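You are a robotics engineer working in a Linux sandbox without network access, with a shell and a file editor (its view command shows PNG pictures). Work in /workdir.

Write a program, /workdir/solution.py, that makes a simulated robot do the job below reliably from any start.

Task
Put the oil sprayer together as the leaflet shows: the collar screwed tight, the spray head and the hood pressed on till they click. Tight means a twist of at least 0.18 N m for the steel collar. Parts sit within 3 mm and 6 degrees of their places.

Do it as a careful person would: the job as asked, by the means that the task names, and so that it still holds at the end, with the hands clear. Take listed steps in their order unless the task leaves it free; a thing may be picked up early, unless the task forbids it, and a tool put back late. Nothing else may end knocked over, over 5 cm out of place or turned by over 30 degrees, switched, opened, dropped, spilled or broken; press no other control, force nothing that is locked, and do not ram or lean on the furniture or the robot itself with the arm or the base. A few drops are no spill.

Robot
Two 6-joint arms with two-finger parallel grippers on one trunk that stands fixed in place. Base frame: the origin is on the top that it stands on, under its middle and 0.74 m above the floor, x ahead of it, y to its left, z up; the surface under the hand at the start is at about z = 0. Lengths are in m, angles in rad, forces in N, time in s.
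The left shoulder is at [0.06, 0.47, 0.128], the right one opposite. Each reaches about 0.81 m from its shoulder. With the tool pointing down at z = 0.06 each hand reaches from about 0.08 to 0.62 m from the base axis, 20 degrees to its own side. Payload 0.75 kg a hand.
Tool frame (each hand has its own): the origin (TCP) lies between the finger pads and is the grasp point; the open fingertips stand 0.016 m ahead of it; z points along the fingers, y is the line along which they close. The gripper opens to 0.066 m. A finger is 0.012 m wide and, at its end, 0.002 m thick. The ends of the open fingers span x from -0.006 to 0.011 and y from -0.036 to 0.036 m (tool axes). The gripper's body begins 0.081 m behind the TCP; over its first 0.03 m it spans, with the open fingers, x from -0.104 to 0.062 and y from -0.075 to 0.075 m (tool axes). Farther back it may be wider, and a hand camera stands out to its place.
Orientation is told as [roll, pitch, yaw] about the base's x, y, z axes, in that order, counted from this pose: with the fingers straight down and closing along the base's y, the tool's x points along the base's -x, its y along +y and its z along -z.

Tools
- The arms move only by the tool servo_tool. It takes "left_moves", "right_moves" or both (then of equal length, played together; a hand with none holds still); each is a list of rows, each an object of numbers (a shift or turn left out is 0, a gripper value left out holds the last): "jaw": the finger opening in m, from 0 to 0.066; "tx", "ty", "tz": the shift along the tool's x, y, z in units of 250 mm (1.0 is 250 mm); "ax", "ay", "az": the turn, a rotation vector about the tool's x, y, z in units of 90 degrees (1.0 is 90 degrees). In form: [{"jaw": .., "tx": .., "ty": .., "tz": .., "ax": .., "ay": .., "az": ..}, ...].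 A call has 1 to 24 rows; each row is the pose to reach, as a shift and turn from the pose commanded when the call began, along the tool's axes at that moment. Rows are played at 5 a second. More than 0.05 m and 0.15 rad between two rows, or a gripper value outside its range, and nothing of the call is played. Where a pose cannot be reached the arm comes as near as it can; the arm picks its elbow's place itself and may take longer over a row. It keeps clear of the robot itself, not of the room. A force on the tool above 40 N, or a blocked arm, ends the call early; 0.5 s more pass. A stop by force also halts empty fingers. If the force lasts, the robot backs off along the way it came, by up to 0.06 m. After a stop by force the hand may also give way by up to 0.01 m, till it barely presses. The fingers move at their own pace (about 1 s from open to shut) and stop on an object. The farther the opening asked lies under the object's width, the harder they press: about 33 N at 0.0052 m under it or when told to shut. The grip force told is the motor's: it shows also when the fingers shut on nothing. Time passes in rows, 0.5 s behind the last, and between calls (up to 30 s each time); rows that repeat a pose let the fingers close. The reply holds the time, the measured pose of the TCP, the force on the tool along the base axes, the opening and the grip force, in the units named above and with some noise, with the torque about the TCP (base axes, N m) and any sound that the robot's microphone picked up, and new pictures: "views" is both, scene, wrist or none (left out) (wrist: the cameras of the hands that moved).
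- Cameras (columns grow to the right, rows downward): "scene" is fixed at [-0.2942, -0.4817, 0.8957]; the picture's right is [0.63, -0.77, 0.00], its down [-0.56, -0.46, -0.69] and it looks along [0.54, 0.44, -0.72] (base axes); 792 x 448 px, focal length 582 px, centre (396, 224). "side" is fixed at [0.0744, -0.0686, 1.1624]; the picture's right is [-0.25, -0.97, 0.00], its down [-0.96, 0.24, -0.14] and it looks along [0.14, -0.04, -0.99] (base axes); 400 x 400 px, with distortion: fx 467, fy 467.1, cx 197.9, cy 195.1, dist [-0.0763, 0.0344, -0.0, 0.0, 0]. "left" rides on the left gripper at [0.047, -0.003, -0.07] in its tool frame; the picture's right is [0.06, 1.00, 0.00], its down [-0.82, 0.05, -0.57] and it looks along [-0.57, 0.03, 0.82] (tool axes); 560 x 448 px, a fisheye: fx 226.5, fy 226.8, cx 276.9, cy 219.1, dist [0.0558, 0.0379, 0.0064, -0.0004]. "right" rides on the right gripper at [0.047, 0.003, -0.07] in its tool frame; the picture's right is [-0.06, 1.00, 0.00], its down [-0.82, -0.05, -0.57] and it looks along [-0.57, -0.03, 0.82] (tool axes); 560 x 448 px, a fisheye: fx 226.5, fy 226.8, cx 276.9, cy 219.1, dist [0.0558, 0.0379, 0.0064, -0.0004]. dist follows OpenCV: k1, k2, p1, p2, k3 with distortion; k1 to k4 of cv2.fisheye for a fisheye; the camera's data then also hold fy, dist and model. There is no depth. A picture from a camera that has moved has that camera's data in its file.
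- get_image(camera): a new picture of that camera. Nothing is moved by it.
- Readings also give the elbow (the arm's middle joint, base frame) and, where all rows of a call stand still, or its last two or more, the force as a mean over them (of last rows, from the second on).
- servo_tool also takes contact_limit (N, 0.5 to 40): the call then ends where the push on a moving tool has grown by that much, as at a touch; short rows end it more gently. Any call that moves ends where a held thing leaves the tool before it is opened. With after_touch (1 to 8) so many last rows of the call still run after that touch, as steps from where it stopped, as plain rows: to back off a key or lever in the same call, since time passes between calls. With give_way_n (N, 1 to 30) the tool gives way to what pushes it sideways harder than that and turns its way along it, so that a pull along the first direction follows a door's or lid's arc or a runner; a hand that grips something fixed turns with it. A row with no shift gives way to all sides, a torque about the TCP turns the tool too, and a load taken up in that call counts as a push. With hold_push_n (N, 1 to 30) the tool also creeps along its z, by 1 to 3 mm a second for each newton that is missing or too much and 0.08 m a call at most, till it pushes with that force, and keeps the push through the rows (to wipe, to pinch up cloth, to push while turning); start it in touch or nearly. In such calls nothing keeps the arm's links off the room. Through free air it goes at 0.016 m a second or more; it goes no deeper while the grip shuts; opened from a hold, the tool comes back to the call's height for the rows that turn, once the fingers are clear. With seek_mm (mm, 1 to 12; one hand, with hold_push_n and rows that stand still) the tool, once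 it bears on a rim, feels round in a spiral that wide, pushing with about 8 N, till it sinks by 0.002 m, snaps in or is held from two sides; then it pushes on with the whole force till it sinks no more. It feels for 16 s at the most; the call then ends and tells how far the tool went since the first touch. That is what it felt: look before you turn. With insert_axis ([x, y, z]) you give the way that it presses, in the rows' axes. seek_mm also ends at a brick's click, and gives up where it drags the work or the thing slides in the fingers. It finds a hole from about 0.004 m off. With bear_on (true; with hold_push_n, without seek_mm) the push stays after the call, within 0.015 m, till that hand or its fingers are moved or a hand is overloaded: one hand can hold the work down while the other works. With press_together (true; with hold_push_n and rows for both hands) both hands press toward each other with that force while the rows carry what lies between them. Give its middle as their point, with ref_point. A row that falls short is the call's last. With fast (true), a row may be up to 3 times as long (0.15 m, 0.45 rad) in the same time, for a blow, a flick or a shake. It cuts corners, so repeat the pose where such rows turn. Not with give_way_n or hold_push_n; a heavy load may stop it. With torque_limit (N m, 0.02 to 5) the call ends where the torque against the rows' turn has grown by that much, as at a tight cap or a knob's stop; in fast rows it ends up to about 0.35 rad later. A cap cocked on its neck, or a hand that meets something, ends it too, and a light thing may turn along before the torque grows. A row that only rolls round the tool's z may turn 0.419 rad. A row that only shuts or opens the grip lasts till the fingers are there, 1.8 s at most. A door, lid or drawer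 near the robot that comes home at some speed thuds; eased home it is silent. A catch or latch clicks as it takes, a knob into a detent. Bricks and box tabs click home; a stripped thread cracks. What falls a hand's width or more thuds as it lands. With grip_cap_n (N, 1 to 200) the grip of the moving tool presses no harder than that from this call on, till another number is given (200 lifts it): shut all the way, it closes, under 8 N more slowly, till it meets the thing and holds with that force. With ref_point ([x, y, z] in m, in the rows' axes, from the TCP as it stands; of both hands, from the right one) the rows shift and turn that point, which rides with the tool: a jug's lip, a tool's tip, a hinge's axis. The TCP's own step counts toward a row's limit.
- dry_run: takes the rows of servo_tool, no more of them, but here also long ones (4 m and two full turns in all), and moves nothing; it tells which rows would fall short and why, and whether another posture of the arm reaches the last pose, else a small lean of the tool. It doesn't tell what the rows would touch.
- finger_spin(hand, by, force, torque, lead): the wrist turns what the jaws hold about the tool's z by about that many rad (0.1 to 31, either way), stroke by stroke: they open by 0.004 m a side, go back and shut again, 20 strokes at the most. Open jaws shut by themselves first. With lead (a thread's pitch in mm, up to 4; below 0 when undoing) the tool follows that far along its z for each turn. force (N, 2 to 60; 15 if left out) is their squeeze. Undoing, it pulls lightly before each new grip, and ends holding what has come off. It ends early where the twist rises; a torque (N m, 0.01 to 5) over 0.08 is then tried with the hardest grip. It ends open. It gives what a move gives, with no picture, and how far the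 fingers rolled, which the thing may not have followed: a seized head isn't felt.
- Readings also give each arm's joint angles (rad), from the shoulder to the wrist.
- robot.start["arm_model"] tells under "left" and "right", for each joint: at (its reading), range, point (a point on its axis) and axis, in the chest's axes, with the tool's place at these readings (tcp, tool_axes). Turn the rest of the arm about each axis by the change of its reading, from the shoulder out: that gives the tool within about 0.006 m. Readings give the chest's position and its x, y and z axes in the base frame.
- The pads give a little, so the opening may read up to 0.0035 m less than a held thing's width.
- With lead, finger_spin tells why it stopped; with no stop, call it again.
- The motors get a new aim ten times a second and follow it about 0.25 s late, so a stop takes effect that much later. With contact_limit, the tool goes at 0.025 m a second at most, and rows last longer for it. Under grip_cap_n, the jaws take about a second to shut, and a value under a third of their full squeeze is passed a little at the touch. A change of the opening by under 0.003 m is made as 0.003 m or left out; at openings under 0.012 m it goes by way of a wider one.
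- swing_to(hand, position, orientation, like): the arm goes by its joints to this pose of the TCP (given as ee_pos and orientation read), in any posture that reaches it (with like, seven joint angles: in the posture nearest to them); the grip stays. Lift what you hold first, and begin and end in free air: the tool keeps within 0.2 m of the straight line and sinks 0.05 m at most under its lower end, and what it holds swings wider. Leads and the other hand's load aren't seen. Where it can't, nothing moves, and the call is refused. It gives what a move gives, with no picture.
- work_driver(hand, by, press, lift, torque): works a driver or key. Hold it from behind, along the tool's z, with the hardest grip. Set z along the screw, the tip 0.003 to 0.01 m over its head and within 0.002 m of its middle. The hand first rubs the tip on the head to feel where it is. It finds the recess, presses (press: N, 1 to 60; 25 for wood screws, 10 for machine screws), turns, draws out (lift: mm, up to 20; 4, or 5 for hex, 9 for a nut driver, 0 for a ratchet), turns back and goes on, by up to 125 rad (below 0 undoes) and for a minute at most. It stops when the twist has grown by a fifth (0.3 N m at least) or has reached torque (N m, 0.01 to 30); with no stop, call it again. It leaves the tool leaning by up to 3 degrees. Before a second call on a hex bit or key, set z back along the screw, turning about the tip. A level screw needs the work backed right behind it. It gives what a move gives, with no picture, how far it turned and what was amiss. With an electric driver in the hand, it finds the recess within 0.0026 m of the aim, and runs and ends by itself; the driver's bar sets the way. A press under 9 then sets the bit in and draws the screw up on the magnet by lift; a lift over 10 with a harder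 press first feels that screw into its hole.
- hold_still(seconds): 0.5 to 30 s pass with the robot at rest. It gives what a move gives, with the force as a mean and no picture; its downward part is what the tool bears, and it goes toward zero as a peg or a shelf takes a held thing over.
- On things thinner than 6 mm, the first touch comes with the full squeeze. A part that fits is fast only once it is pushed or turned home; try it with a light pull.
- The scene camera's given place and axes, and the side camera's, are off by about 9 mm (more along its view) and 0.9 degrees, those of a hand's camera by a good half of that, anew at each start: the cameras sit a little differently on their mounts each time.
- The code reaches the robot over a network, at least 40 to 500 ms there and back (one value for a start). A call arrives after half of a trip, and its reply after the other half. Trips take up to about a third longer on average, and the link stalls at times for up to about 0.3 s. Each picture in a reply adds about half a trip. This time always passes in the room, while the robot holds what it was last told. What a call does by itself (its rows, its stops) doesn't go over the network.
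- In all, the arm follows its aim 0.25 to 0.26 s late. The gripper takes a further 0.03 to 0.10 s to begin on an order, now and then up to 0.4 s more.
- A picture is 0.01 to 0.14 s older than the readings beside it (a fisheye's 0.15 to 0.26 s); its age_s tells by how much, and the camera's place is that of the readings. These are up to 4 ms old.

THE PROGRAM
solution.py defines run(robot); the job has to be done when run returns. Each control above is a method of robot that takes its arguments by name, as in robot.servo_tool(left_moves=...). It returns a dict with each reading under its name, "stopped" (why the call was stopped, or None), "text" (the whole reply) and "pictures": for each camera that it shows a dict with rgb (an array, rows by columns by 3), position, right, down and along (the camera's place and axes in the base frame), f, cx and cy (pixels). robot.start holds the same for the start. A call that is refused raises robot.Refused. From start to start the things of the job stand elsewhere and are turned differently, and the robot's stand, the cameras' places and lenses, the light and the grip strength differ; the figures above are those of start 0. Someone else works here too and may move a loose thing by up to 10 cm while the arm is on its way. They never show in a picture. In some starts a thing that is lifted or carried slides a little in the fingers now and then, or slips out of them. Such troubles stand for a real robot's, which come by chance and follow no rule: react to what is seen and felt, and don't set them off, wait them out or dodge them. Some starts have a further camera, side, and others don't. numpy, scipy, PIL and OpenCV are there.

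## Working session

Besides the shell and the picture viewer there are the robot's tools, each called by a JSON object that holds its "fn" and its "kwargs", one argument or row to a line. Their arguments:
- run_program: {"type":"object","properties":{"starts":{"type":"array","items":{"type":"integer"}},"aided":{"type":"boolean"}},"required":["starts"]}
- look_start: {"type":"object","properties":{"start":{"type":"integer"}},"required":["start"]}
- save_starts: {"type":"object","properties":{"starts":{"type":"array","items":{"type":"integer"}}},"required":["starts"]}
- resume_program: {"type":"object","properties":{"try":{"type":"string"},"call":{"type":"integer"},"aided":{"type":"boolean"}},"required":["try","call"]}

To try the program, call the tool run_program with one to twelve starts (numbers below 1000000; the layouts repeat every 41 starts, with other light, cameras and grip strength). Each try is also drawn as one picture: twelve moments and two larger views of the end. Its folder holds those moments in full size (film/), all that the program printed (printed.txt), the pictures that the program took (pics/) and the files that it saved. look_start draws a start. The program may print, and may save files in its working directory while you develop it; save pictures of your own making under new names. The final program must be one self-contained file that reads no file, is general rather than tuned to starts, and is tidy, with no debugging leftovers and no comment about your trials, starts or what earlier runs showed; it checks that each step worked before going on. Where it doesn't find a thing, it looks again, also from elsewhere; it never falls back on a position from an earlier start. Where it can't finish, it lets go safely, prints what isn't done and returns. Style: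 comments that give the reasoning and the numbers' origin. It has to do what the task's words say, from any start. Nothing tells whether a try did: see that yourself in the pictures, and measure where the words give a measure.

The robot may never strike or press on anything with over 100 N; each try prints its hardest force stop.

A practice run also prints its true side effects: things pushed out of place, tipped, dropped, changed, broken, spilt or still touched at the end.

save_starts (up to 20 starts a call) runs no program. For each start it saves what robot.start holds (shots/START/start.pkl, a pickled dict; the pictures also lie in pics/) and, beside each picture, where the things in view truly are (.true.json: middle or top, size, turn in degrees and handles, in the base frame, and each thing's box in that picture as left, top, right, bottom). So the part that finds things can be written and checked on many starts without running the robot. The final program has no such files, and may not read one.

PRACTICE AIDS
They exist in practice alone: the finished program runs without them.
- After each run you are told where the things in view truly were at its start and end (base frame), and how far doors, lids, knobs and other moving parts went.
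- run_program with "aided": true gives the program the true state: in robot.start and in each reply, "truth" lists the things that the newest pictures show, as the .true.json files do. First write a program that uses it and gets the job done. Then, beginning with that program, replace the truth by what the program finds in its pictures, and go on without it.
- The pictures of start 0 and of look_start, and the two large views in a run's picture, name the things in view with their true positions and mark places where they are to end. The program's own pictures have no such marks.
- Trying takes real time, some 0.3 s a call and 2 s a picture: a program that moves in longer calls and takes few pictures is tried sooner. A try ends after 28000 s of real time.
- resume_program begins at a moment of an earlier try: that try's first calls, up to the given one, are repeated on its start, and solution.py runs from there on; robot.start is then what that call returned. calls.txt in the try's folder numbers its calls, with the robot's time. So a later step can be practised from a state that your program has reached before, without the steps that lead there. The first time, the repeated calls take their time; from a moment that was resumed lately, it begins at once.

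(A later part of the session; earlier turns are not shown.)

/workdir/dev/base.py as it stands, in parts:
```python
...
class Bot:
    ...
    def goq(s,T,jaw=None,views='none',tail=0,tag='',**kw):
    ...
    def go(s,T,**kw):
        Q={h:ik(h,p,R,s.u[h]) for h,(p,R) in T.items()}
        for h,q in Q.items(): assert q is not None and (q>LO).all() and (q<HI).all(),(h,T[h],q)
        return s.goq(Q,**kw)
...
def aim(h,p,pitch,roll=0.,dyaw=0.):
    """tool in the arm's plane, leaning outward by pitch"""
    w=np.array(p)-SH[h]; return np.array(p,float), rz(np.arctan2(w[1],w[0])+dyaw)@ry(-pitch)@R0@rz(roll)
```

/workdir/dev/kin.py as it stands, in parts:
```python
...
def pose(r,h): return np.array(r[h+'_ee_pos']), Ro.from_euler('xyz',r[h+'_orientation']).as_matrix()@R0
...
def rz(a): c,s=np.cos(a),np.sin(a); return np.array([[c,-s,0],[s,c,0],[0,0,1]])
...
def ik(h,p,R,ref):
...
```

View /workdir/v.png

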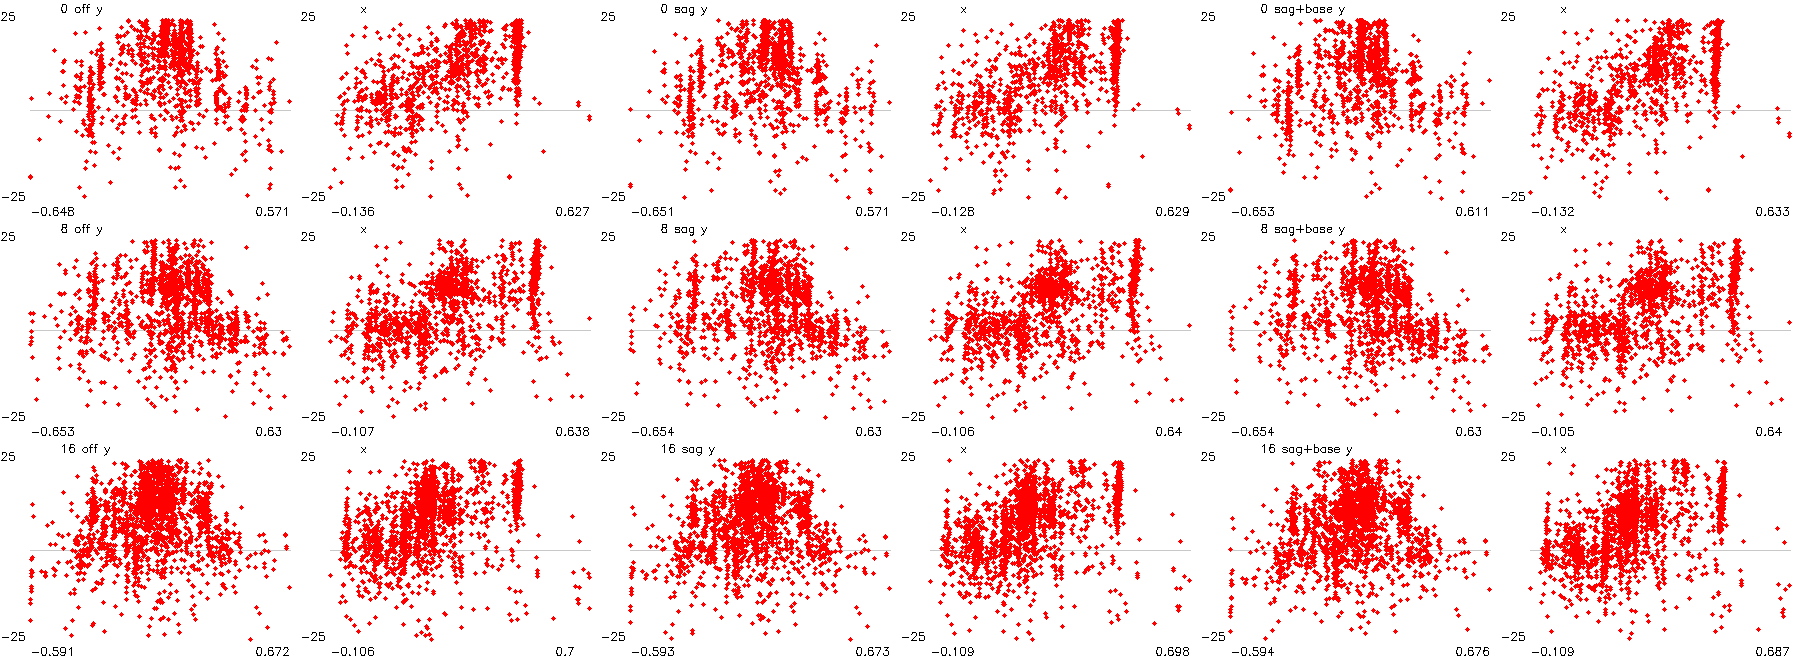

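```bash
cd /workdir; cat > solution.py <<'E'
import sys; sys.path.insert(0,'/workdir/dev')
from base import *
def run(robot):
    b=Bot(robot); f=open('out.txt','w')
    def show(tag,r):
        s=tag.ljust(8)+f"{r['time_s']:6.1f}"
        for h in('left','right'):
            p,R=pose(r,h); pc,Rc=b.cmd[h]
            s+=f" {np.round((p-pc)*1000,1)} {np.round((ik(h,p,R,b.u[h])-b.u[h])*1000).astype(int)}"
        print(s,file=f,flush=True)
    P=np.array([0.24,0.14,0.2])
    T={'left':aim('left',P,0),'right':aim('right',P*[1,-1,1],0)}
    show('go',b.go(T,tail=0))
    for k in range(4): show('still',robot.hold_still(seconds=1))
    for k in range(6): show('zero',b.goq(dict(b.u)))
    for k in range(3): show('zero5',b.goq(dict(b.u),tail=5))
    for k in range(3): show('still',robot.hold_still(seconds=1))
    for k in range(12):
        T={h:(p+[0,0,-0.002],R) for h,(p,R) in b.cmd.items()}
        show('down',b.go(T))
    for k in range(8):
        T={h:(p+[0,0,-0.002],R) for h,(p,R) in b.cmd.items()}
        show('downCL',b.go(T,contact_limit=10))
    for k in range(12):
        T={h:(p+rz(b.u[h][0])@[0,0.001,0],R) for h,(p,R) in b.cmd.items()}
        show('side',b.go(T))
    for k in range(8):
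        T={h:(p+rz(b.u[h][0])@[0,0.001,0],R) for h,(p,R) in b.cmd.items()}
        show('sideT',b.go(T,tail=3))
E
```

```text
(no output)
```

{"fn": "run_program", "kwargs": {
  "starts": [8]
}}

```text
start 8: the program ran to its end; ended at 65 s after 57 calls; force stops 0; side effects: none; picture: runs/006_start8/film.png
truly, at the start (base frame, m): glass sprayer bottle middle [0.26, -0.079, 0.068], turned -42.0 degrees; steel filter tube middle [0.316, 0.024, 0.059], turned -80.0 degrees; white spray pump middle [0.389, 0.058, 0.023], turned 11.0 degrees; steel collar middle [0.424, -0.046, 0.027], turned -14.0 degrees; green spray head middle [0.239, 0.075, 0.022], turned 98.0 degrees; pale green hood middle [0.399, -0.174, 0.032], turned 48.0 degrees; drying block middle [0.308, 0.115, 0.032], turned -90.0 degrees; small maple board middle [0.308, -0.05, 0.006], turned -90.0 degrees; oil sprayer leaflet middle [0.57, 0.003, 0.133], turned -88.0 degrees
truly, at the end (base frame, m): glass sprayer bottle middle [0.26, -0.079, 0.068], turned -42.0 degrees; steel filter tube middle [0.316, 0.024, 0.059], turned -80.0 degrees; white spray pump middle [0.389, 0.058, 0.023], turned 11.0 degrees; steel collar middle [0.424, -0.046, 0.027], turned -14.0 degrees; green spray head middle [0.239, 0.075, 0.022], turned 98.0 degrees; pale green hood middle [0.399, -0.174, 0.032], turned 48.0 degrees; drying block middle [0.308, 0.115, 0.032], turned -90.0 degrees; small maple board middle [0.308, -0.05, 0.006], turned -90.0 degrees; oil sprayer leaflet middle [0.57, 0.003, 0.133], turned -88.0 degrees
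```

```bash
cd /workdir; cat runs/006*/out.txt
```

```text
go         2.5 [ 0.6 -1.2 -5.4] [  0  25 -13   0  16  -5] [ 2.6  1.6 -5.2] [ -4  29 -19  -1  18   2]
still      4.1 [ 0.1 -1.  -5.8] [ -1  25 -12   0  17  -2] [ 1.6  1.1 -5.5] [ -1  26 -14  -2  16   2]
still      5.8 [-0.1 -0.9 -5.8] [ -1  24 -11   0  17  -3] [ 1.4  1.  -5.5] [ -1  25 -13  -2  16   3]
still      7.5 [-0.3 -0.8 -5.8] [ -2  23 -10   0  17  -3] [ 1.3  0.9 -5.5] [ -1  25 -13  -2  16   3]
still      9.2 [-0.4 -0.7 -5.8] [-2 23 -9  0 16 -3] [ 1.1  0.8 -5.4] [ -1  24 -12  -2  16   3]
zero      10.1 [-0.5 -0.7 -5.7] [-2 23 -9  0 17 -3] [ 1.   0.6 -5. ] [ -1  23 -13  -2  17   1]
zero      10.9 [-0.6 -0.6 -5.7] [-1 21 -7 -2 14 -1] [ 1.   0.5 -4.9] [ -1  22 -11  -2  15   1]
zero      11.8 [-0.6 -0.6 -5.6] [-1 21 -8 -2 15 -1] [ 0.9  0.5 -4.9] [  0  21 -11  -2  15   1]
zero      12.7 [-0.8 -0.5 -5.6] [-1 20 -7 -2 14 -2] [ 0.8  0.5 -4.8] [  0  21 -11  -2  15   1]
zero      13.6 [-0.9 -0.4 -5.5] [-2 20 -6 -2 15 -2] [ 0.8  0.4 -4.7] [  0  21 -11  -2  16   1]
zero      14.6 [-0.9 -0.4 -5.5] [-2 20 -6 -2 15 -2] [ 0.7  0.4 -4.6] [  0  21 -11  -2  16   1]
zero5     16.4 [-1.  -0.4 -5.3] [-2 20 -7 -2 15 -2] [ 0.7  0.4 -4.5] [ 0 19 -9 -2 14  2]
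zero5     18.3 [-1.1 -0.3 -5.2] [-2 18 -5 -2 13 -2] [ 0.6  0.4 -4.3] [  0  19 -10  -2  15   2]
zero5     20.2 [-1.1 -0.5 -4.8] [-2 18 -7 -2 15 -2] [ 0.6  0.4 -4.1] [  0  19 -10  -2  15   2]
still     21.9 [-1.1 -0.5 -4.7] [-2 18 -7 -2 15 -2] [ 0.5  0.3 -4. ] [ 0 18 -9 -2 14  2]
still     23.5 [-1.2 -0.5 -4.6] [-3 17 -6 -1 13 -2] [ 0.4  0.2 -3.9] [ 0 18 -9 -2 14  2]
still     25.2 [-1.2 -0.5 -4.4] [-3 17 -6 -1 14 -2] [ 0.3  0.2 -3.7] [ 1 17 -9 -2 15  2]
down      26.1 [-1.3 -0.5 -2.3] [ -3  16 -12  -1  20  -2] [ 0.5  0.6 -1.9] [  1  16 -13  -2  17   1]
down      27.0 [-0.8 -1.2 -1.2] [ -2  14 -14  -2  18   1] [ 0.3  0.1 -2. ] [  0  15 -12  -2  18   1]
down      27.8 [-0.8 -1.4  0.1] [ -3  15 -19  -2  22   1] [-0.  -0.2 -2.6] [ 1 14 -9 -2 16  1]
down      28.7 [-0.7 -1.   0.1] [ -2  14 -17  -2  22   2] [ 0.5  0.4 -1.5] [  0  14 -12  -2  16   0]
down      29.5 [-1.  -0.2 -0.6] [ -2  13 -14  -2  22   2] [ 0.6  0.8 -0.4] [  1  13 -15  -2  16   0]
down      30.4 [-1.1 -0.7  0.9] [ -2  11 -17  -2  23   1] [-0.  -0.6 -1. ] [ 0 10 -9 -2 16 -2]
down      31.3 [-0.9 -0.6  0.3] [ -2  11 -15  -2  21   2] [ 0.1 -0.5 -2.3] [ 0 11 -6 -2 12 -2]
down      32.2 [-0.6 -1.1  1.9] [ -2  11 -20  -2  23   2] [ 0.3 -0.3 -0.6] [-1  9 -9 -1 14 -3]
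down      33.0 [-0.6 -1.   2.7] [ -2   9 -20  -2  23   2] [ 0.1 -0.6 -1. ] [ 0  9 -8 -1 15 -3]
down      33.9 [-0.9 -0.5  2.1] [ -2   7 -16  -2  21   2] [-0.1 -0.8  0.4] [  0   6 -10  -1  17  -3]
down      34.8 [-0.7 -0.9  2.4] [ -2   7 -18  -2  21   2] [-0.3 -1.5 -0. ] [-1  6 -7 -1 17 -3]
down      35.6 [-0.5 -1.1  3. ] [ -2   7 -19  -2  21   2] [-0.6 -2.  -0.4] [-1  4 -4 -1 16 -3]
downCL    36.5 [ 0.2 -0.6  3.7] [  1   5 -18  -2  21   5] [-0.5 -1.7  0.7] [ 0  3 -6 -1 17 -3]
downCL    37.3 [ 0.2 -0.6  4.6] [  1   3 -19  -2  21   5] [-0.3 -1.2  2. ] [ 0  1 -9 -2 17 -1]
downCL    38.2 [ 0.3 -0.5  4.7] [  1   2 -19  -2  22   5] [-0.3 -1.7  1.9] [ 0  0 -6 -2 16 -2]
downCL    39.1 [ 0.3 -0.1  4.4] [  2   1 -17  -2  20   6] [-0.4 -1.3  3.4] [  0  -1 -11  -2  20  -1]
downCL    40.0 [ 0.1 -0.1  4.5] [  1   0 -15  -2  18   5] [-0.3 -1.   4.1] [  0  -1 -12  -2  21  -2]
downCL    40.9 [0.2 0.  5.8] [  2  -1 -18  -2  22   5] [-0.6 -1.5  3.8] [ 1 -3 -9 -2 19 -2]
downCL    41.7 [ 0.3 -0.5  6.7] [  1  -2 -20  -2  22   5] [-0.5 -1.6  3.8] [ 0 -5 -7 -2 17 -1]
downCL    42.6 [ 0.7 -1.2  7.1] [  1  -1 -23  -2  23   5] [-0.4 -1.3  4.4] [ 0 -5 -9 -2 18 -1]
side      43.5 [-0.3 -1.5  6.3] [ -1   0 -21  -2  21   2] [ 0.4 -1.9  4.1] [-2 -5 -8 -2 17 -3]
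side      44.4 [-0.4 -0.4  4.8] [  0  -1 -15  -2  19   4] [ 0.5 -2.3  3.5] [-3 -6 -4 -1 13 -7]
side      45.2 [-0.1 -0.1  4.3] [  1   0 -15  -2  19   3] [ 0.2 -2.3  3.5] [-3 -7 -3 -1 13 -6]
side      46.1 [-0.  -0.1  4.1] [  0   0 -13  -1  17   4] [ 0.6 -2.5  3.5] [-4 -7 -4 -1 13 -7]
side      47.0 [-0.3  0.4  3.5] [  0  -1 -11  -1  17   4] [ 0.3 -2.4  3.2] [-3 -6 -3 -1 12 -7]
side      47.9 [-1.1  0.1  3.3] [ -2   0 -12  -2  18   2] [-0.2 -2.   3.3] [-2 -6 -3 -1 12 -5]
side      48.7 [-1.1  0.3  3.3] [ -1   0 -11  -2  18   3] [ 0.3 -2.2  3.3] [-3 -6 -3 -1 13 -6]
side      49.6 [-1.1  0.1  2.8] [ -1   1 -10  -2  17   3] [ 0.6 -2.7  3.3] [-4 -7 -2 -1 12 -7]
side      50.5 [-1.4  0.3  2.9] [-2  0 -9 -2 17  2] [ 0.3 -2.6  3. ] [-4 -7 -1 -1 11 -7]
side      51.3 [-1.5  0.1  2.6] [-2  0 -9 -2 16  2] [ 0.6 -2.4  3. ] [-4 -5 -4 -1 14 -7]
side      52.2 [-1.7  0.1  2.7] [-3  0 -9 -2 16  1] [ 1.4 -2.8  2.9] [ -6  -5  -4  -1  14 -10]
side      53.0 [-1.7  0.   2.3] [ -3   1 -10  -2  17   1] [ 1.3 -2.9  2.8] [ -6  -5  -3  -1  13 -10]
sideT     54.5 [-1.9 -0.   2.7] [ -3   1 -10  -2  18   0] [ 0.7 -2.7  2.6] [-5 -5 -2 -1 12 -8]
sideT     56.0 [-1.   0.2  2.4] [ -1   2 -11  -2  18   3] [ 1.3 -3.   2.5] [ -6  -5  -2  -1  12 -10]
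sideT     57.4 [-1.1  0.1  2.2] [ -2   2 -10  -1  17   0] [ 1.2 -3.   2.8] [-6 -6 -2 -1 13 -9]
sideT     58.9 [-1.1  0.4  2.4] [ -2   1 -10  -1  18   0] [ 1.2 -3.1  2.7] [-6 -6 -2 -1 13 -9]
sideT     60.3 [-1.8 -0.1  2.5] [ -4   1 -10  -1  18  -2] [ 0.8 -2.8  2.5] [-5 -5 -2 -1 12 -8]
sideT     61.8 [-1.1  0.   2.4] [ -2   2 -11  -2  18   2] [ 0.7 -3.   2.6] [-5 -6 -1 -1 12 -8]
sideT     63.3 [-1.9 -0.5  2.4] [ -4   2 -11  -2  18   0] [ 0.7 -2.9  2.4] [-5 -6 -1 -1 12 -8]
sideT     64.8 [-1.4 -0.1  2.7] [ -3   2 -12  -2  19   1] [ 1.1 -3.1  2.3] [-6 -6  0 -1 11 -9]
```

```bash
mkdir -p /workdir/src; cd /workdir; cat > src/00_head.py <<'E'
"""Puts the oil sprayer together: filter tube, pump, collar, spray head, hood."""
import cv2
import numpy as np
from scipy.spatial.transform import Rotation

UP = np.array([0.0, 0.0, 1.0])


class Trouble(Exception):
    """A step did not work out."""


# ---------------------------------------------------------------- small maths

def unit(v):
    return v / (np.linalg.norm(v, axis=-1, keepdims=True) + 1e-12)


def norm(v):
    return np.linalg.norm(v, axis=-1)


def turn(vector):
    """Rotation matrix of a rotation vector."""
    return cv2.Rodrigues(np.asarray(vector, float))[0]


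def turn_of(matrix):
    return Rotation.from_matrix(matrix).as_rotvec()


def rx(a):
    c, s = np.cos(a), np.sin(a)
    return np.array([[1, 0, 0], [0, c, -s], [0, s, c]])


def ry(a):
    c, s = np.cos(a), np.sin(a)
    return np.array([[c, 0, s], [0, 1, 0], [-s, 0, c]])


def rz(a):
    c, s = np.cos(a), np.sin(a)
    return np.array([[c, -s, 0], [s, c, 0], [0, 0, 1]])


def cross(a, b):
    return np.stack([a[..., 1] * b[..., 2] - a[..., 2] * b[..., 1],
                     a[..., 2] * b[..., 0] - a[..., 0] * b[..., 2],
                     a[..., 0] * b[..., 1] - a[..., 1] * b[..., 0]], -1)


def dot(a, b):
    return (a * b).sum(-1)


def upright(yaw=0.0):
    """Tool axes with the fingers straight down; at yaw 0 the camera looks ahead."""
    return rz(yaw) @ np.diag([-1.0, 1.0, -1.0])

E
cat > src/10_arm.py <<'E'

# ---------------------------------------------------------------- the arms

# Link lengths as robot.start["arm_model"] gives them: the elbow's set-off, upper arm,
# forearm, wrist to TCP. The three wrist axes meet in a point.
SET_OFF, UPPER_ARM, FOREARM, HAND = 0.0596, 0.3, 0.3, 0.1995
REAL_JOINTS = [0, 1, 3, 4, 5, 6]      # the readings' third joint is a dummy
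OPEN = 0.066


class Arm:
    """One arm: what its motors read, where it truly is, and how to get it somewhere."""

    def __init__(self, rig, name):
        self.rig, self.name = rig, name
        self.side = 1 if name == "left" else -1
        model = rig.reply["arm_model"][name]
        self.shoulder = np.add(model["point"][1], rig.reply["chest position"]).round(3)
        # The left arm's roll joints count the other way round.
        self.sign = np.array([-1, 1, 1, -1, 1, -1]) if name == "left" else np.ones(6)
        self.limit = np.abs(np.array(model["range"])[REAL_JOINTS]) * [-1, 1]
        self.limit[2, 0] *= -1
        # Found by calibrate(): six joint offsets, the camera's shift and turn on its
        # mount, and the give of shoulder, elbow and wrist per N m.
        self.errors = np.zeros(15)
        self.mount = None
        self.q = np.array(rig.reply[name + "_joint angles"])[REAL_JOINTS] * self.sign
        self.read()
        self.aim = self.q.copy()      # the joint angles last commanded
        self.load = None

    # -- kinematics

    def chain(self, q):
        """Shoulder, elbow and wrist, the joint axes, and the TCP's place and axes."""
        r0 = rz(q[0])
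        r1 = r0 @ ry(q[1])
        r2 = r1 @ ry(q[2] - np.pi / 2)
        r3 = r2 @ rx(q[3])
        r4 = r3 @ ry(q[4])
        elbow = self.shoulder + r1 @ [SET_OFF, 0, UPPER_ARM]
        wrist = elbow + FOREARM * r2[:, 0]
        axes = np.array([UP, r0[:, 1], r0[:, 1], r2[:, 0], r3[:, 1], r4[:, 0]])
        return elbow, wrist, axes, wrist + HAND * r4[:, 0], r4 @ rx(q[5]) @ ry(np.pi / 2)

    def inverse(self, place, axes, like):
        """Joint angles of a pose, with the wrist nearest to `like`; None beyond reach."""
        w = place - HAND * axes[:, 2] - self.shoulder
        out, far, bone = np.hypot(w[0], w[1]), norm(w), np.hypot(SET_OFF, UPPER_ARM)
        cosine = (far ** 2 + bone ** 2 - FOREARM ** 2) / (2 * far * bone)
        if cosine > 1:
            return None
        rise = np.arctan2(w[2], out) + np.arccos(cosine)
        q0, q1 = np.arctan2(w[1], w[0]), np.arctan2(UPPER_ARM, SET_OFF) - rise
        dip = -np.arctan2(w[2] - bone * np.sin(rise), out - bone * np.cos(rise))
        m = (rz(q0) @ ry(dip)).T @ axes @ ry(-np.pi / 2)
        both = [np.array([q0, q1, dip - q1 + np.pi / 2, np.arctan2(s * m[1, 0], -s * m[2, 0]),
                          s * np.arccos(np.clip(m[0, 0], -1, 1)),
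                          np.arctan2(s * m[0, 1], s * m[0, 2])]) for s in (1, -1)]
        return min(both, key=lambda q: np.abs(q - like)[3:5].sum())

    def weight_torque(self, q):
        """The arm's weight on its joints (N m), from rough link masses."""
        elbow, wrist, axes, place, _ = self.chain(q)
        origins = np.array([self.shoulder, self.shoulder, elbow, wrist, wrist, wrist])
        torque = np.zeros(6)
        for n, mass, centre in ((2, 0.8, (self.shoulder + elbow) / 2), (3, 0.75, (elbow + wrist) / 2),
                                (6, 0.9, 0.58 * wrist + 0.42 * place)):
            torque[:n] += dot(cross(centre - origins[:n], -9.81 * mass * UP), axes[:n])
        return torque

    def slip(self, torque, errors=None):
        """True joint angles less the read ones."""
        e = self.errors if errors is None else errors
        return e[:6] + np.array([0, e[12], e[13], 0, e[14], 0]) * torque

    def pose(self, q=None):
        """The TCP's true place and axes at these readings."""
        q = self.q if q is None else q
        return self.chain(q + self.slip(self.weight_torque(q)))[3:]

    def solve(self, place, axes, like=None, margin=0.04):
        """The readings at which the TCP truly has this pose; None if there are none."""
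        q = self.inverse(place, axes, self.q if like is None else like)
        if q is None:
            return None
        q = q - self.slip(self.weight_torque(q))
        inside = (q > self.limit[:, 0] + margin) & (q < self.limit[:, 1] - margin)
        return q if inside.all() else None

    # -- readings

    def read(self):
        reply, name = self.rig.reply, self.name
        axes = Rotation.from_euler("xyz", reply[name + "_orientation"]).as_matrix() @ upright()
        self.as_read = np.array(reply[name + "_ee_pos"]), axes
        self.q = self.exact(*self.as_read, np.array(reply[name + "_joint angles"])[REAL_JOINTS] * self.sign)
        self.gap = reply[name + "_finger_gap"]
        self.force = np.array(reply[name + "_force"])

    def exact(self, place, axes, q):
        """Sharpens joint readings (1 mrad steps) by the TCP's pose (0.1 mm steps)."""
        elbow, wrist, joint_axes, now, now_axes = self.chain(q)
        origins = np.array([self.shoulder, self.shoulder, elbow, wrist, wrist, wrist])
        rows = np.vstack([cross(joint_axes, now - origins).T, 0.2 * joint_axes.T, 0.05 * np.eye(6)])
        miss = np.r_[place - now, 0.2 * turn_of(axes @ now_axes.T), np.zeros(6)]
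        return q + np.linalg.lstsq(rows, miss, rcond=None)[0]

    # -- moving

    def play(self, q):
        """How far each joint rests behind its command, from friction (rad). The
        shoulder's grows with its load."""
        return np.array([0.002, 0.003 + 0.0028 * self.weight_torque(q)[1], 0.007, 0.002, 0.004, 0.002])

    def rows(self, aims, jaw=None):
        """servo_tool rows for commanded joint angles."""
        start, start_axes = self.chain(self.aim)[3:]
        rows = []
        for aim in aims:
            place, axes = self.chain(aim)[3:]
            step = np.r_[start_axes.T @ (place - start) / 0.25, turn_of(start_axes.T @ axes) / (np.pi / 2)]
            rows.append(dict(zip(("tx", "ty", "tz", "ax", "ay", "az"), step.tolist())))
            if jaw is not None:
                rows[-1]["jaw"] = float(jaw)
        return rows

    def follow(self, path, jaw=None, rest=0, **options):
        """Takes the joints through the readings in `path`. Each command leads its joint
        by the joint's play, so that a joint that turns round does not stand idle."""
        path = list(path) + [path[-1]] * rest
        for first in range(0, len(path), 24):
            before, at, aim, aims = self.q, self.q, self.aim, []
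            way = np.zeros(6)
            for q in path[first:first + 24]:
                moves = np.abs(q - at) > 0.0012
                way = np.where(moves, np.sign(q - at), way)
                aim = np.where(way != 0, q + way * self.play(q), aim)
                at = np.where(moves, q, at)
                aims.append(aim)
            reply = self.rig.call("servo_tool", **{self.name + "_moves": self.rows(aims, jaw)}, **options)
            # The command is not reported and drifts; a joint that has moved tells where it is.
            went = (np.abs(self.q - before) > 0.003) & (way != 0) & (not reply["stopped"])
            play = self.play(self.q)
            told = np.where(went, self.q + way * play, np.clip(aim, self.q - play, self.q + play))
            self.aim = told if reply["stopped"] else aim + 0.8 * (told - aim)
            if reply["stopped"]:
                break
        return reply

    def line_path(self, place, axes, step=0.03, start=None):
        """Readings along a straight line to a true pose; None where the arm cannot follow."""
        q = self.q if start is None else start
        here, here_axes = self.pose(q)
        swing = turn_of(axes @ here_axes.T)
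        count = int(max(norm(place - here) / step, norm(swing) / 0.1)) + 1
        path = []
        for share in np.arange(1, count + 1) / count:
            last, q = q, self.solve(here + share * (place - here), turn(share * swing) @ here_axes, q)
            if q is None or np.abs(q - last).max() > 0.35:
                return None
            path.append(q)
        return path

    def joint_path(self, goal, start=None):
        """Readings along a straight line in joint angles, within a row's limits."""
        start = self.q if start is None else start
        poses = [self.chain(start + share * (goal - start))[3:] for share in np.linspace(0, 1, 9)]
        pace = max(max(norm(b[0] - a[0]) / 0.028, norm(turn_of(a[1].T @ b[1])) / 0.11)
                   for a, b in zip(poses, poses[1:]))
        count = int(8 * pace) + 1
        return [start + (goal - start) * k / count for k in range(1, count + 1)]

    def line(self, place, axes, step=0.03, **options):
        path = self.line_path(place, axes, step)
        if path is None:
            raise Trouble(f"the {self.name} arm cannot follow the line")
        return self.follow(path, **options)

    def miss(self, place, axes, point=np.zeros(3)):
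        """How far a point that rides with the tool is from where this pose would put it."""
        now, now_axes = self.pose()
        return place + axes @ point - now - now_axes @ point

    def settle(self, place, axes, point=np.zeros(3), within=0.0007, tries=6):
        """Corrects until the readings agree with the pose; each move scatters by 0.5 mm."""
        for _ in range(tries):
            if norm(self.miss(place, axes, point)) < within and norm(turn_of(axes @ self.pose()[1].T)) < 0.015:
                break
            self.line(place, axes, rest=1)

    def jaws(self, gap, **options):
        still = dict(tx=0.0, jaw=float(gap))
        return self.rig.call("servo_tool", **{self.name + "_moves": [still] * 3}, **options)

    def look(self):
        """A picture from this hand. It is up to 0.26 s old, so the arm must have been at rest."""
        return View(self, self.rig.call("get_image", camera=self.name)["pictures"][self.name])


class Rig:
    """The robot, with its last reply."""

    def __init__(self, robot):
        self.robot, self.reply = robot, robot.start
        self.arms = [Arm(self, "left"), Arm(self, "right")]

    def call(self, tool, **arguments):
        reply = getattr(self.robot, tool)(**arguments)
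        if "left_ee_pos" in reply:
            self.reply = reply
            for arm in self.arms:
                arm.read()
        return reply

    def other(self, arm):
        return self.arms[arm is self.arms[0]]

E
cat > src/20_view.py <<'E'

# ---------------------------------------------------------------- the hand cameras

class View:
    """A hand camera's picture, with the arm's readings at that moment."""

    def __init__(self, arm, picture):
        self.arm, self.rgb, self.gap, self.q = arm, picture["rgb"], arm.gap, arm.q
        self.focal = np.array([picture["f"], picture.get("fy", picture["f"])])
        self.middle = np.array([picture["cx"], picture["cy"]])
        self.dist = picture["dist"]
        self.torque = arm.weight_torque(self.q)
        place, axes = arm.as_read
        given = np.array([picture["right"], picture["down"], picture["along"]]).T
        self.given_mount = axes.T @ (picture["position"] - place), axes.T @ given
        if arm.mount is not None:
            self.locate()

    def locate(self, errors=None):
        """Sets the true pose of tool and camera from the arm's calibration."""
        arm = self.arm
        e = arm.errors if errors is None else errors
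        self.tcp, self.tool = arm.chain(self.q + arm.slip(self.torque, e))[3:]
        self.centre = self.tcp + self.tool @ (arm.mount[0] + e[6:9])
        self.axes = self.tool @ turn(e[9:12]) @ arm.mount[1]

    def bend(self, angle):
        """The fisheye's radius in focal lengths for a ray this far off its axis."""
        k, a2 = self.dist, angle * angle
        return angle * (1 + a2 * (k[0] + a2 * (k[1] + a2 * (k[2] + a2 * k[3]))))

    def project(self, points):
        local = (points - self.centre) @ self.axes
        out = np.hypot(local[..., 0], local[..., 1]) + 1e-12
        scale = self.bend(np.minimum(np.arctan2(out, local[..., 2]), 1.6)) / out
        return self.middle + self.focal * local[..., :2] * scale[..., None]

    def rays(self, pixels):
        """Unit rays in the camera's own axes."""
        flat = (pixels - self.middle) / self.focal
        angles = np.linspace(0, 1.6, 400)
        angle = np.interp(norm(flat), self.bend(angles), angles)[..., None]
        return np.concatenate([unit(flat) * np.sin(angle), np.cos(angle)], -1)


# The spread to expect of Arm.errors: joints 2 to 3 degrees, the camera's mount 4 mm and
# half a degree (the maker's figures), and a give of a few mrad per N m.
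ERROR_SPREAD = np.array([0.04] * 6 + [0.004] * 3 + [0.007] * 3 + [0.001, 0.002, 0.004])


def matches(views):
    """SIFT matches between all pairs of views: view numbers, rays and a weight."""
    sift = cv2.SIFT_create(1500, contrastThreshold=0.01, enable_precise_upscale=True)
    found = []
    for view in views:
        grey = cv2.cvtColor(view.rgb, cv2.COLOR_RGB2GRAY)
        points, codes = sift.detectAndCompute(grey, (cv2.blur(grey, (9, 9)) > 60).astype(np.uint8))
        pixels = np.array([p.pt for p in points])
        found.append((pixels, view.rays(pixels), np.sqrt(codes / codes.sum(1, keepdims=True)),
                      np.array([p.size for p in points])))
    pairs = []
    for i, (pixels, rays, codes, sizes) in enumerate(found):
        for j, (pixels_j, rays_j, codes_j, sizes_j) in enumerate(found[:i]):
            if norm(views[i].tcp - views[j].tcp) + norm(views[i].centre - views[j].centre) < 0.04:
                continue
            alike = codes @ codes_j.T
            each, best = np.arange(len(codes)), alike.argmax(1)
            top, mutual = alike[each, best], alike.argmax(0)[best] == each
            alike[each, best] = 0
            # Lowe's ratio test; what stays put in the picture is a finger.
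            good = mutual & (1 - top < 0.5 * (1 - alike.max(1))) & (norm(pixels - pixels_j[best]) > 12)
            weight = 1 / np.sqrt(1 + (sizes ** 2 + sizes_j[best] ** 2) / 64)
            pairs.append((np.full(good.sum(), i), np.full(good.sum(), j), rays[good], rays_j[best[good]], weight[good]))
    return [np.concatenate(column) for column in zip(*pairs)]


def calibrate(arms, views):
    """Finds both arms' errors: those with which matched rays meet. Returns the matched points."""
    for arm in arms:
        shifts, turns = zip(*[view.given_mount for view in views if view.arm is arm])
        arm.mount = np.mean(shifts, 0), Rotation.from_matrix(turns).mean().as_matrix()
    for view in views:
        view.locate()
    first, second, rays_1, rays_2, weight = matches(views)

    def lines(x):
        for view in views:
            view.locate(x.reshape(2, -1)[arms.index(view.arm)] * ERROR_SPREAD)
        centres, axes = np.array([v.centre for v in views]), np.array([v.axes for v in views])
        return (centres[first], np.einsum("nij,nj->ni", axes[first], rays_1),
                centres[second], np.einsum("nij,nj->ni", axes[second], rays_2))

    def misses(x):
        """By how many pixels each pair of rays fails to meet."""
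        c1, r1, c2, r2 = lines(x)
        n1, n2 = cross(c1 - c2, r1), cross(c1 - c2, r2)
        return views[0].focal[0] * weight * dot(n1, r2) / np.sqrt(dot(n1, n1) + dot(n2, n2) + 1e-6)

    x = np.zeros(2 * len(ERROR_SPREAD))
    for scale in (24, 16, 8, 4, 2, 1, 1):      # pixels: 6 degrees are 24
        miss = misses(x)
        slope = np.array([(misses(x + 1e-3 * e) - miss) / 1e-3 for e in np.eye(len(x))])
        step = np.zeros(len(x))
        for _ in range(8):
            trust = 1 / (1 + ((miss + step @ slope) / scale) ** 2) ** 2 / scale ** 2
            step = -np.linalg.solve((slope * trust) @ slope.T + np.eye(len(x)), (slope * trust) @ miss + x)
        x = x + step
    for arm, errors in zip(arms, x.reshape(2, -1)):
        arm.errors = errors * ERROR_SPREAD
    good = np.abs(misses(x)) < 1.5
    c1, r1, c2, r2 = (part[good] for part in lines(x))
    across = cross(r1, r2)
    depth = dot(cross(c2 - c1, r2), across) / dot(across, across)
    return (c1 + depth[:, None] * r1)[(depth > 0.05) & (norm(across) > 0.15)], good.mean()

E
cat > build.py <<'E'
"""python3 build.py [tail.py]: concatenates src/ (and a dev tail) into solution.py"""
import glob,sys
t=''.join(open(f).read() for f in sorted(glob.glob('/workdir/src/*.py')))
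open('/workdir/dev/prog.py','w').write(t)
for a in sys.argv[1:]: t+='\n'+open(a).read()
open('/workdir/solution.py','w').write(t.rstrip('\n')+'\n')
compile(t,'s','exec')
E
cat > dev/rec.py <<'E'
import pickle, traceback, sys, time
np.set_printoptions(precision=4,suppress=True,linewidth=200)
class Rec:
    def __init__(s,robot): s.robot=robot; s.start=robot.start; s.Refused=robot.Refused; s.log=[('start',{},robot.start)]; s.f=open('out.txt','w'); s.t=time.time()
    def __getattr__(s,n):
        def f(**k):
            r=getattr(s.robot,n)(**k); s.log.append((n,k,r))
            extra=r['text'].split('chest axes')[-1].split('\n')[1:] if 'chest axes' in r['text'] else []
            if r.get('stopped') or extra or 'sound' in r: say('   #%d %s stopped=%s %s %s'%(len(s.log)-1,n,r.get('stopped'),extra,r.get('sound','')))
            return r
        return f
    def save(s): pickle.dump(s.log,open('log.pkl','wb')); say('real time',round(time.time()-s.t))
REC=None
def say(*a): print(*a,file=REC.f if REC else sys.stdout,flush=True)
def recorded(fn):
    def run(robot):
        global REC
        REC=Rec(robot)
        try: fn(REC)
        except Exception: say(traceback.format_exc()); print('EXC',traceback.format_exc()[-300:])
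        finally: REC.save()
    return run
E
cat > dev/t_survey.py <<'E'
# x, y (own side +), z, yaw (toward the middle +), lean about tool y, lean about tool x
SURVEY=[(0.22,0.30,0.24,0.0,0.0,0.0),(0.27,0.17,0.21,-0.1,0.1,0.3),(0.27,0.03,0.21,0.1,0.0,-0.1),(0.20,0.04,0.24,1.3,-0.2,0.0),
        (0.19,0.12,0.21,2.7,0.0,0.0),(0.25,0.18,0.21,3.3,-0.1,0.3),(0.20,0.28,0.21,2.2,0.3,0.0),(0.17,0.2,0.29,0.9,-0.3,-0.45),(0.24,0.3,0.21,0.9,0.5,0.0)]
def survey_pose(arm,x,y,z,yaw,a,b):
    return np.array([x,y*arm.side,z]), upright(-arm.side*yaw)@ry(-a)@rx(b*arm.side)
def park(arm):
    q=np.array([-arm.side*0.35,-0.55,1.95,0,1.74,0]); arm.follow(arm.joint_path(q))
def survey(rig):
    views=[]
    for arm in rig.arms: park(arm)
    for arm in rig.arms:
        for s in SURVEY:
            q=arm.solve(*survey_pose(arm,*s),like=np.array([0,0,0,0,1.5,0]))
            if q is None: say('skip',s); continue
            arm.follow(arm.joint_path(q),rest=2); views.append(arm.look())
        park(arm)
    pts,good=calibrate(rig.arms,views)
    say(len(pts),good,*[np.round(a.errors*1000,1) for a in rig.arms])
    return views,pts
E
cat > dev/t1.py <<'E'
@recorded
def run(robot):
    rig=Rig(robot); views,pts=survey(rig)
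    say(robot.log[-3][2].keys(), [r[2].keys() for r in robot.log if r[0]=='get_image'][0])
E
python3 build.py dev/rec.py dev/t_survey.py dev/t1.py; python3 - <<'E'
import sys,pickle; sys.path.insert(0,'/workdir')
from solution import *
class R: start=pickle.load(open('shots/0/start.pkl','rb'))
rig=Rig(R)
for arm in rig.arms:
    print(arm.limit.T,arm.q,arm.shoulder, arm.pose(np.array([-arm.side*0.35,-0.55,1.95,0,1.74,0]))[0])
    for s in SURVEY:
        p,A=survey_pose(arm,*s); q=arm.solve(p,A,like=np.array([0,0,0,0,1.5,0])); print(s,q, A[:,2], arm.weight_torque(q)[[1,2,4]] if q is not None else '')
E
```

```text
[[-3.0543 -1.8151  0.0349 -3.0543 -1.8326 -3.0543]
 [ 3.0543  1.2217  3.1067  3.0543  2.1991  3.0543]] [ 0.0021 -0.0649  1.536   0.002   1.6796  0.0024] [0.06  0.47  0.128] [0.2384 0.4049 0.2664]
(0.22, 0.3, 0.24, 0.0, 0.0, 0.0) [-0.8157 -0.4145  1.9423 -0.      1.6138 -0.8157] [ 0.  0. -1.] [ 2.4161  3.7489 -0.    ]
(0.27, 0.17, 0.21, -0.1, 0.1, 0.3) [-0.9201 -0.1711  1.8559 -0.0804  1.1506 -0.9835] [ 0.1244 -0.2845 -0.9506] [4.1051 3.9512 0.222 ]
(0.27, 0.03, 0.21, 0.1, 0.0, -0.1) [-1.146   0.5627  0.8117  0.0521  1.8535 -1.0336] [ 0.01    0.0993 -0.995 ] [ 7.8485  3.6163 -0.0635]
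(0.2, 0.04, 0.24, 1.3, -0.2, 0.0) [-1.2596  0.5258  0.7821  0.009   2.0335  0.0436] [-0.0531  0.1914 -0.9801] [ 7.5414  3.4766 -0.1468]
(0.19, 0.12, 0.21, 2.7, 0.0, 0.0) [-1.2152  0.0474  1.5745  0.      1.5197  1.4848] [ 0.  0. -1.] [5.2307 3.7474 0.    ]
(0.25, 0.18, 0.21, 3.3, -0.1, 0.3) [-1.1322  0.0759  1.5715  0.2493  1.6885  2.1578] [ 0.1408  0.2768 -0.9506] [ 5.2529  3.6002 -0.1402]
(0.2, 0.28, 0.21, 2.2, 0.3, 0.0) [-0.6837 -0.4394  2.0912 -0.3009  1.4773  1.5427] [-0.1739 -0.2389 -0.9553] [2.2702 3.7519 0.0061]
(0.17, 0.2, 0.29, 0.9, -0.3, -0.45) [-1.3684  0.0532  1.3933  0.3233  2.1378 -0.286 ] [ 0.1753  0.4788 -0.8602] [ 4.92    3.4024 -0.2965]
(0.24, 0.3, 0.21, 0.9, 0.5, 0.0) [-0.6678 -0.6947  2.304  -0.1277  1.0472  0.2687] [ 0.298  -0.3755 -0.8776] [1.1536 4.0947 0.3419]
[[-3.0543 -1.8151  0.0349 -3.0543 -1.8326 -3.0543]
 [ 3.0543  1.2217  3.1067  3.0543  2.1991  3.0543]] [ 0.113  -0.2782  1.7408 -0.0022  1.6864  0.1127] [ 0.06  -0.47   0.128] [ 0.2384 -0.4049  0.2664]
(0.22, 0.3, 0.24, 0.0, 0.0, 0.0) [ 0.8157 -0.4145  1.9423  0.      1.6138  0.8157] [ 0.  0. -1.] [ 2.4161  3.7489 -0.    ]
(0.27, 0.17, 0.21, -0.1, 0.1, 0.3) [ 0.9201 -0.1711  1.8559  0.0804  1.1506  0.9835] [ 0.1244  0.2845 -0.9506] [4.1051 3.9512 0.222 ]
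(0.27, 0.03, 0.21, 0.1, 0.0, -0.1) [ 1.146   0.5627  0.8117 -0.0521  1.8535  1.0336] [ 0.01   -0.0993 -0.995 ] [ 7.8485  3.6163 -0.0635]
(0.2, 0.04, 0.24, 1.3, -0.2, 0.0) [ 1.2596  0.5258  0.7821 -0.009   2.0335 -0.0436] [-0.0531 -0.1914 -0.9801] [ 7.5414  3.4766 -0.1468]
(0.19, 0.12, 0.21, 2.7, 0.0, 0.0) [ 1.2152  0.0474  1.5745 -0.      1.5197 -1.4848] [ 0.  0. -1.] [5.2307 3.7474 0.    ]
(0.25, 0.18, 0.21, 3.3, -0.1, 0.3) [ 1.1322  0.0759  1.5715 -0.2493  1.6885 -2.1578] [ 0.1408 -0.2768 -0.9506] [ 5.2529  3.6002 -0.1402]
(0.2, 0.28, 0.21, 2.2, 0.3, 0.0) [ 0.6837 -0.4394  2.0912  0.3009  1.4773 -1.5427] [-0.1739  0.2389 -0.9553] [2.2702 3.7519 0.0061]
(0.17, 0.2, 0.29, 0.9, -0.3, -0.45) [ 1.3684  0.0532  1.3933 -0.3233  2.1378  0.286 ] [ 0.1753 -0.4788 -0.8602] [ 4.92    3.4024 -0.2965]
(0.24, 0.3, 0.21, 0.9, 0.5, 0.0) [ 0.6678 -0.6947  2.304   0.1277  1.0472 -0.2687] [ 0.298   0.3755 -0.8776] [1.1536 4.0947 0.3419]
```

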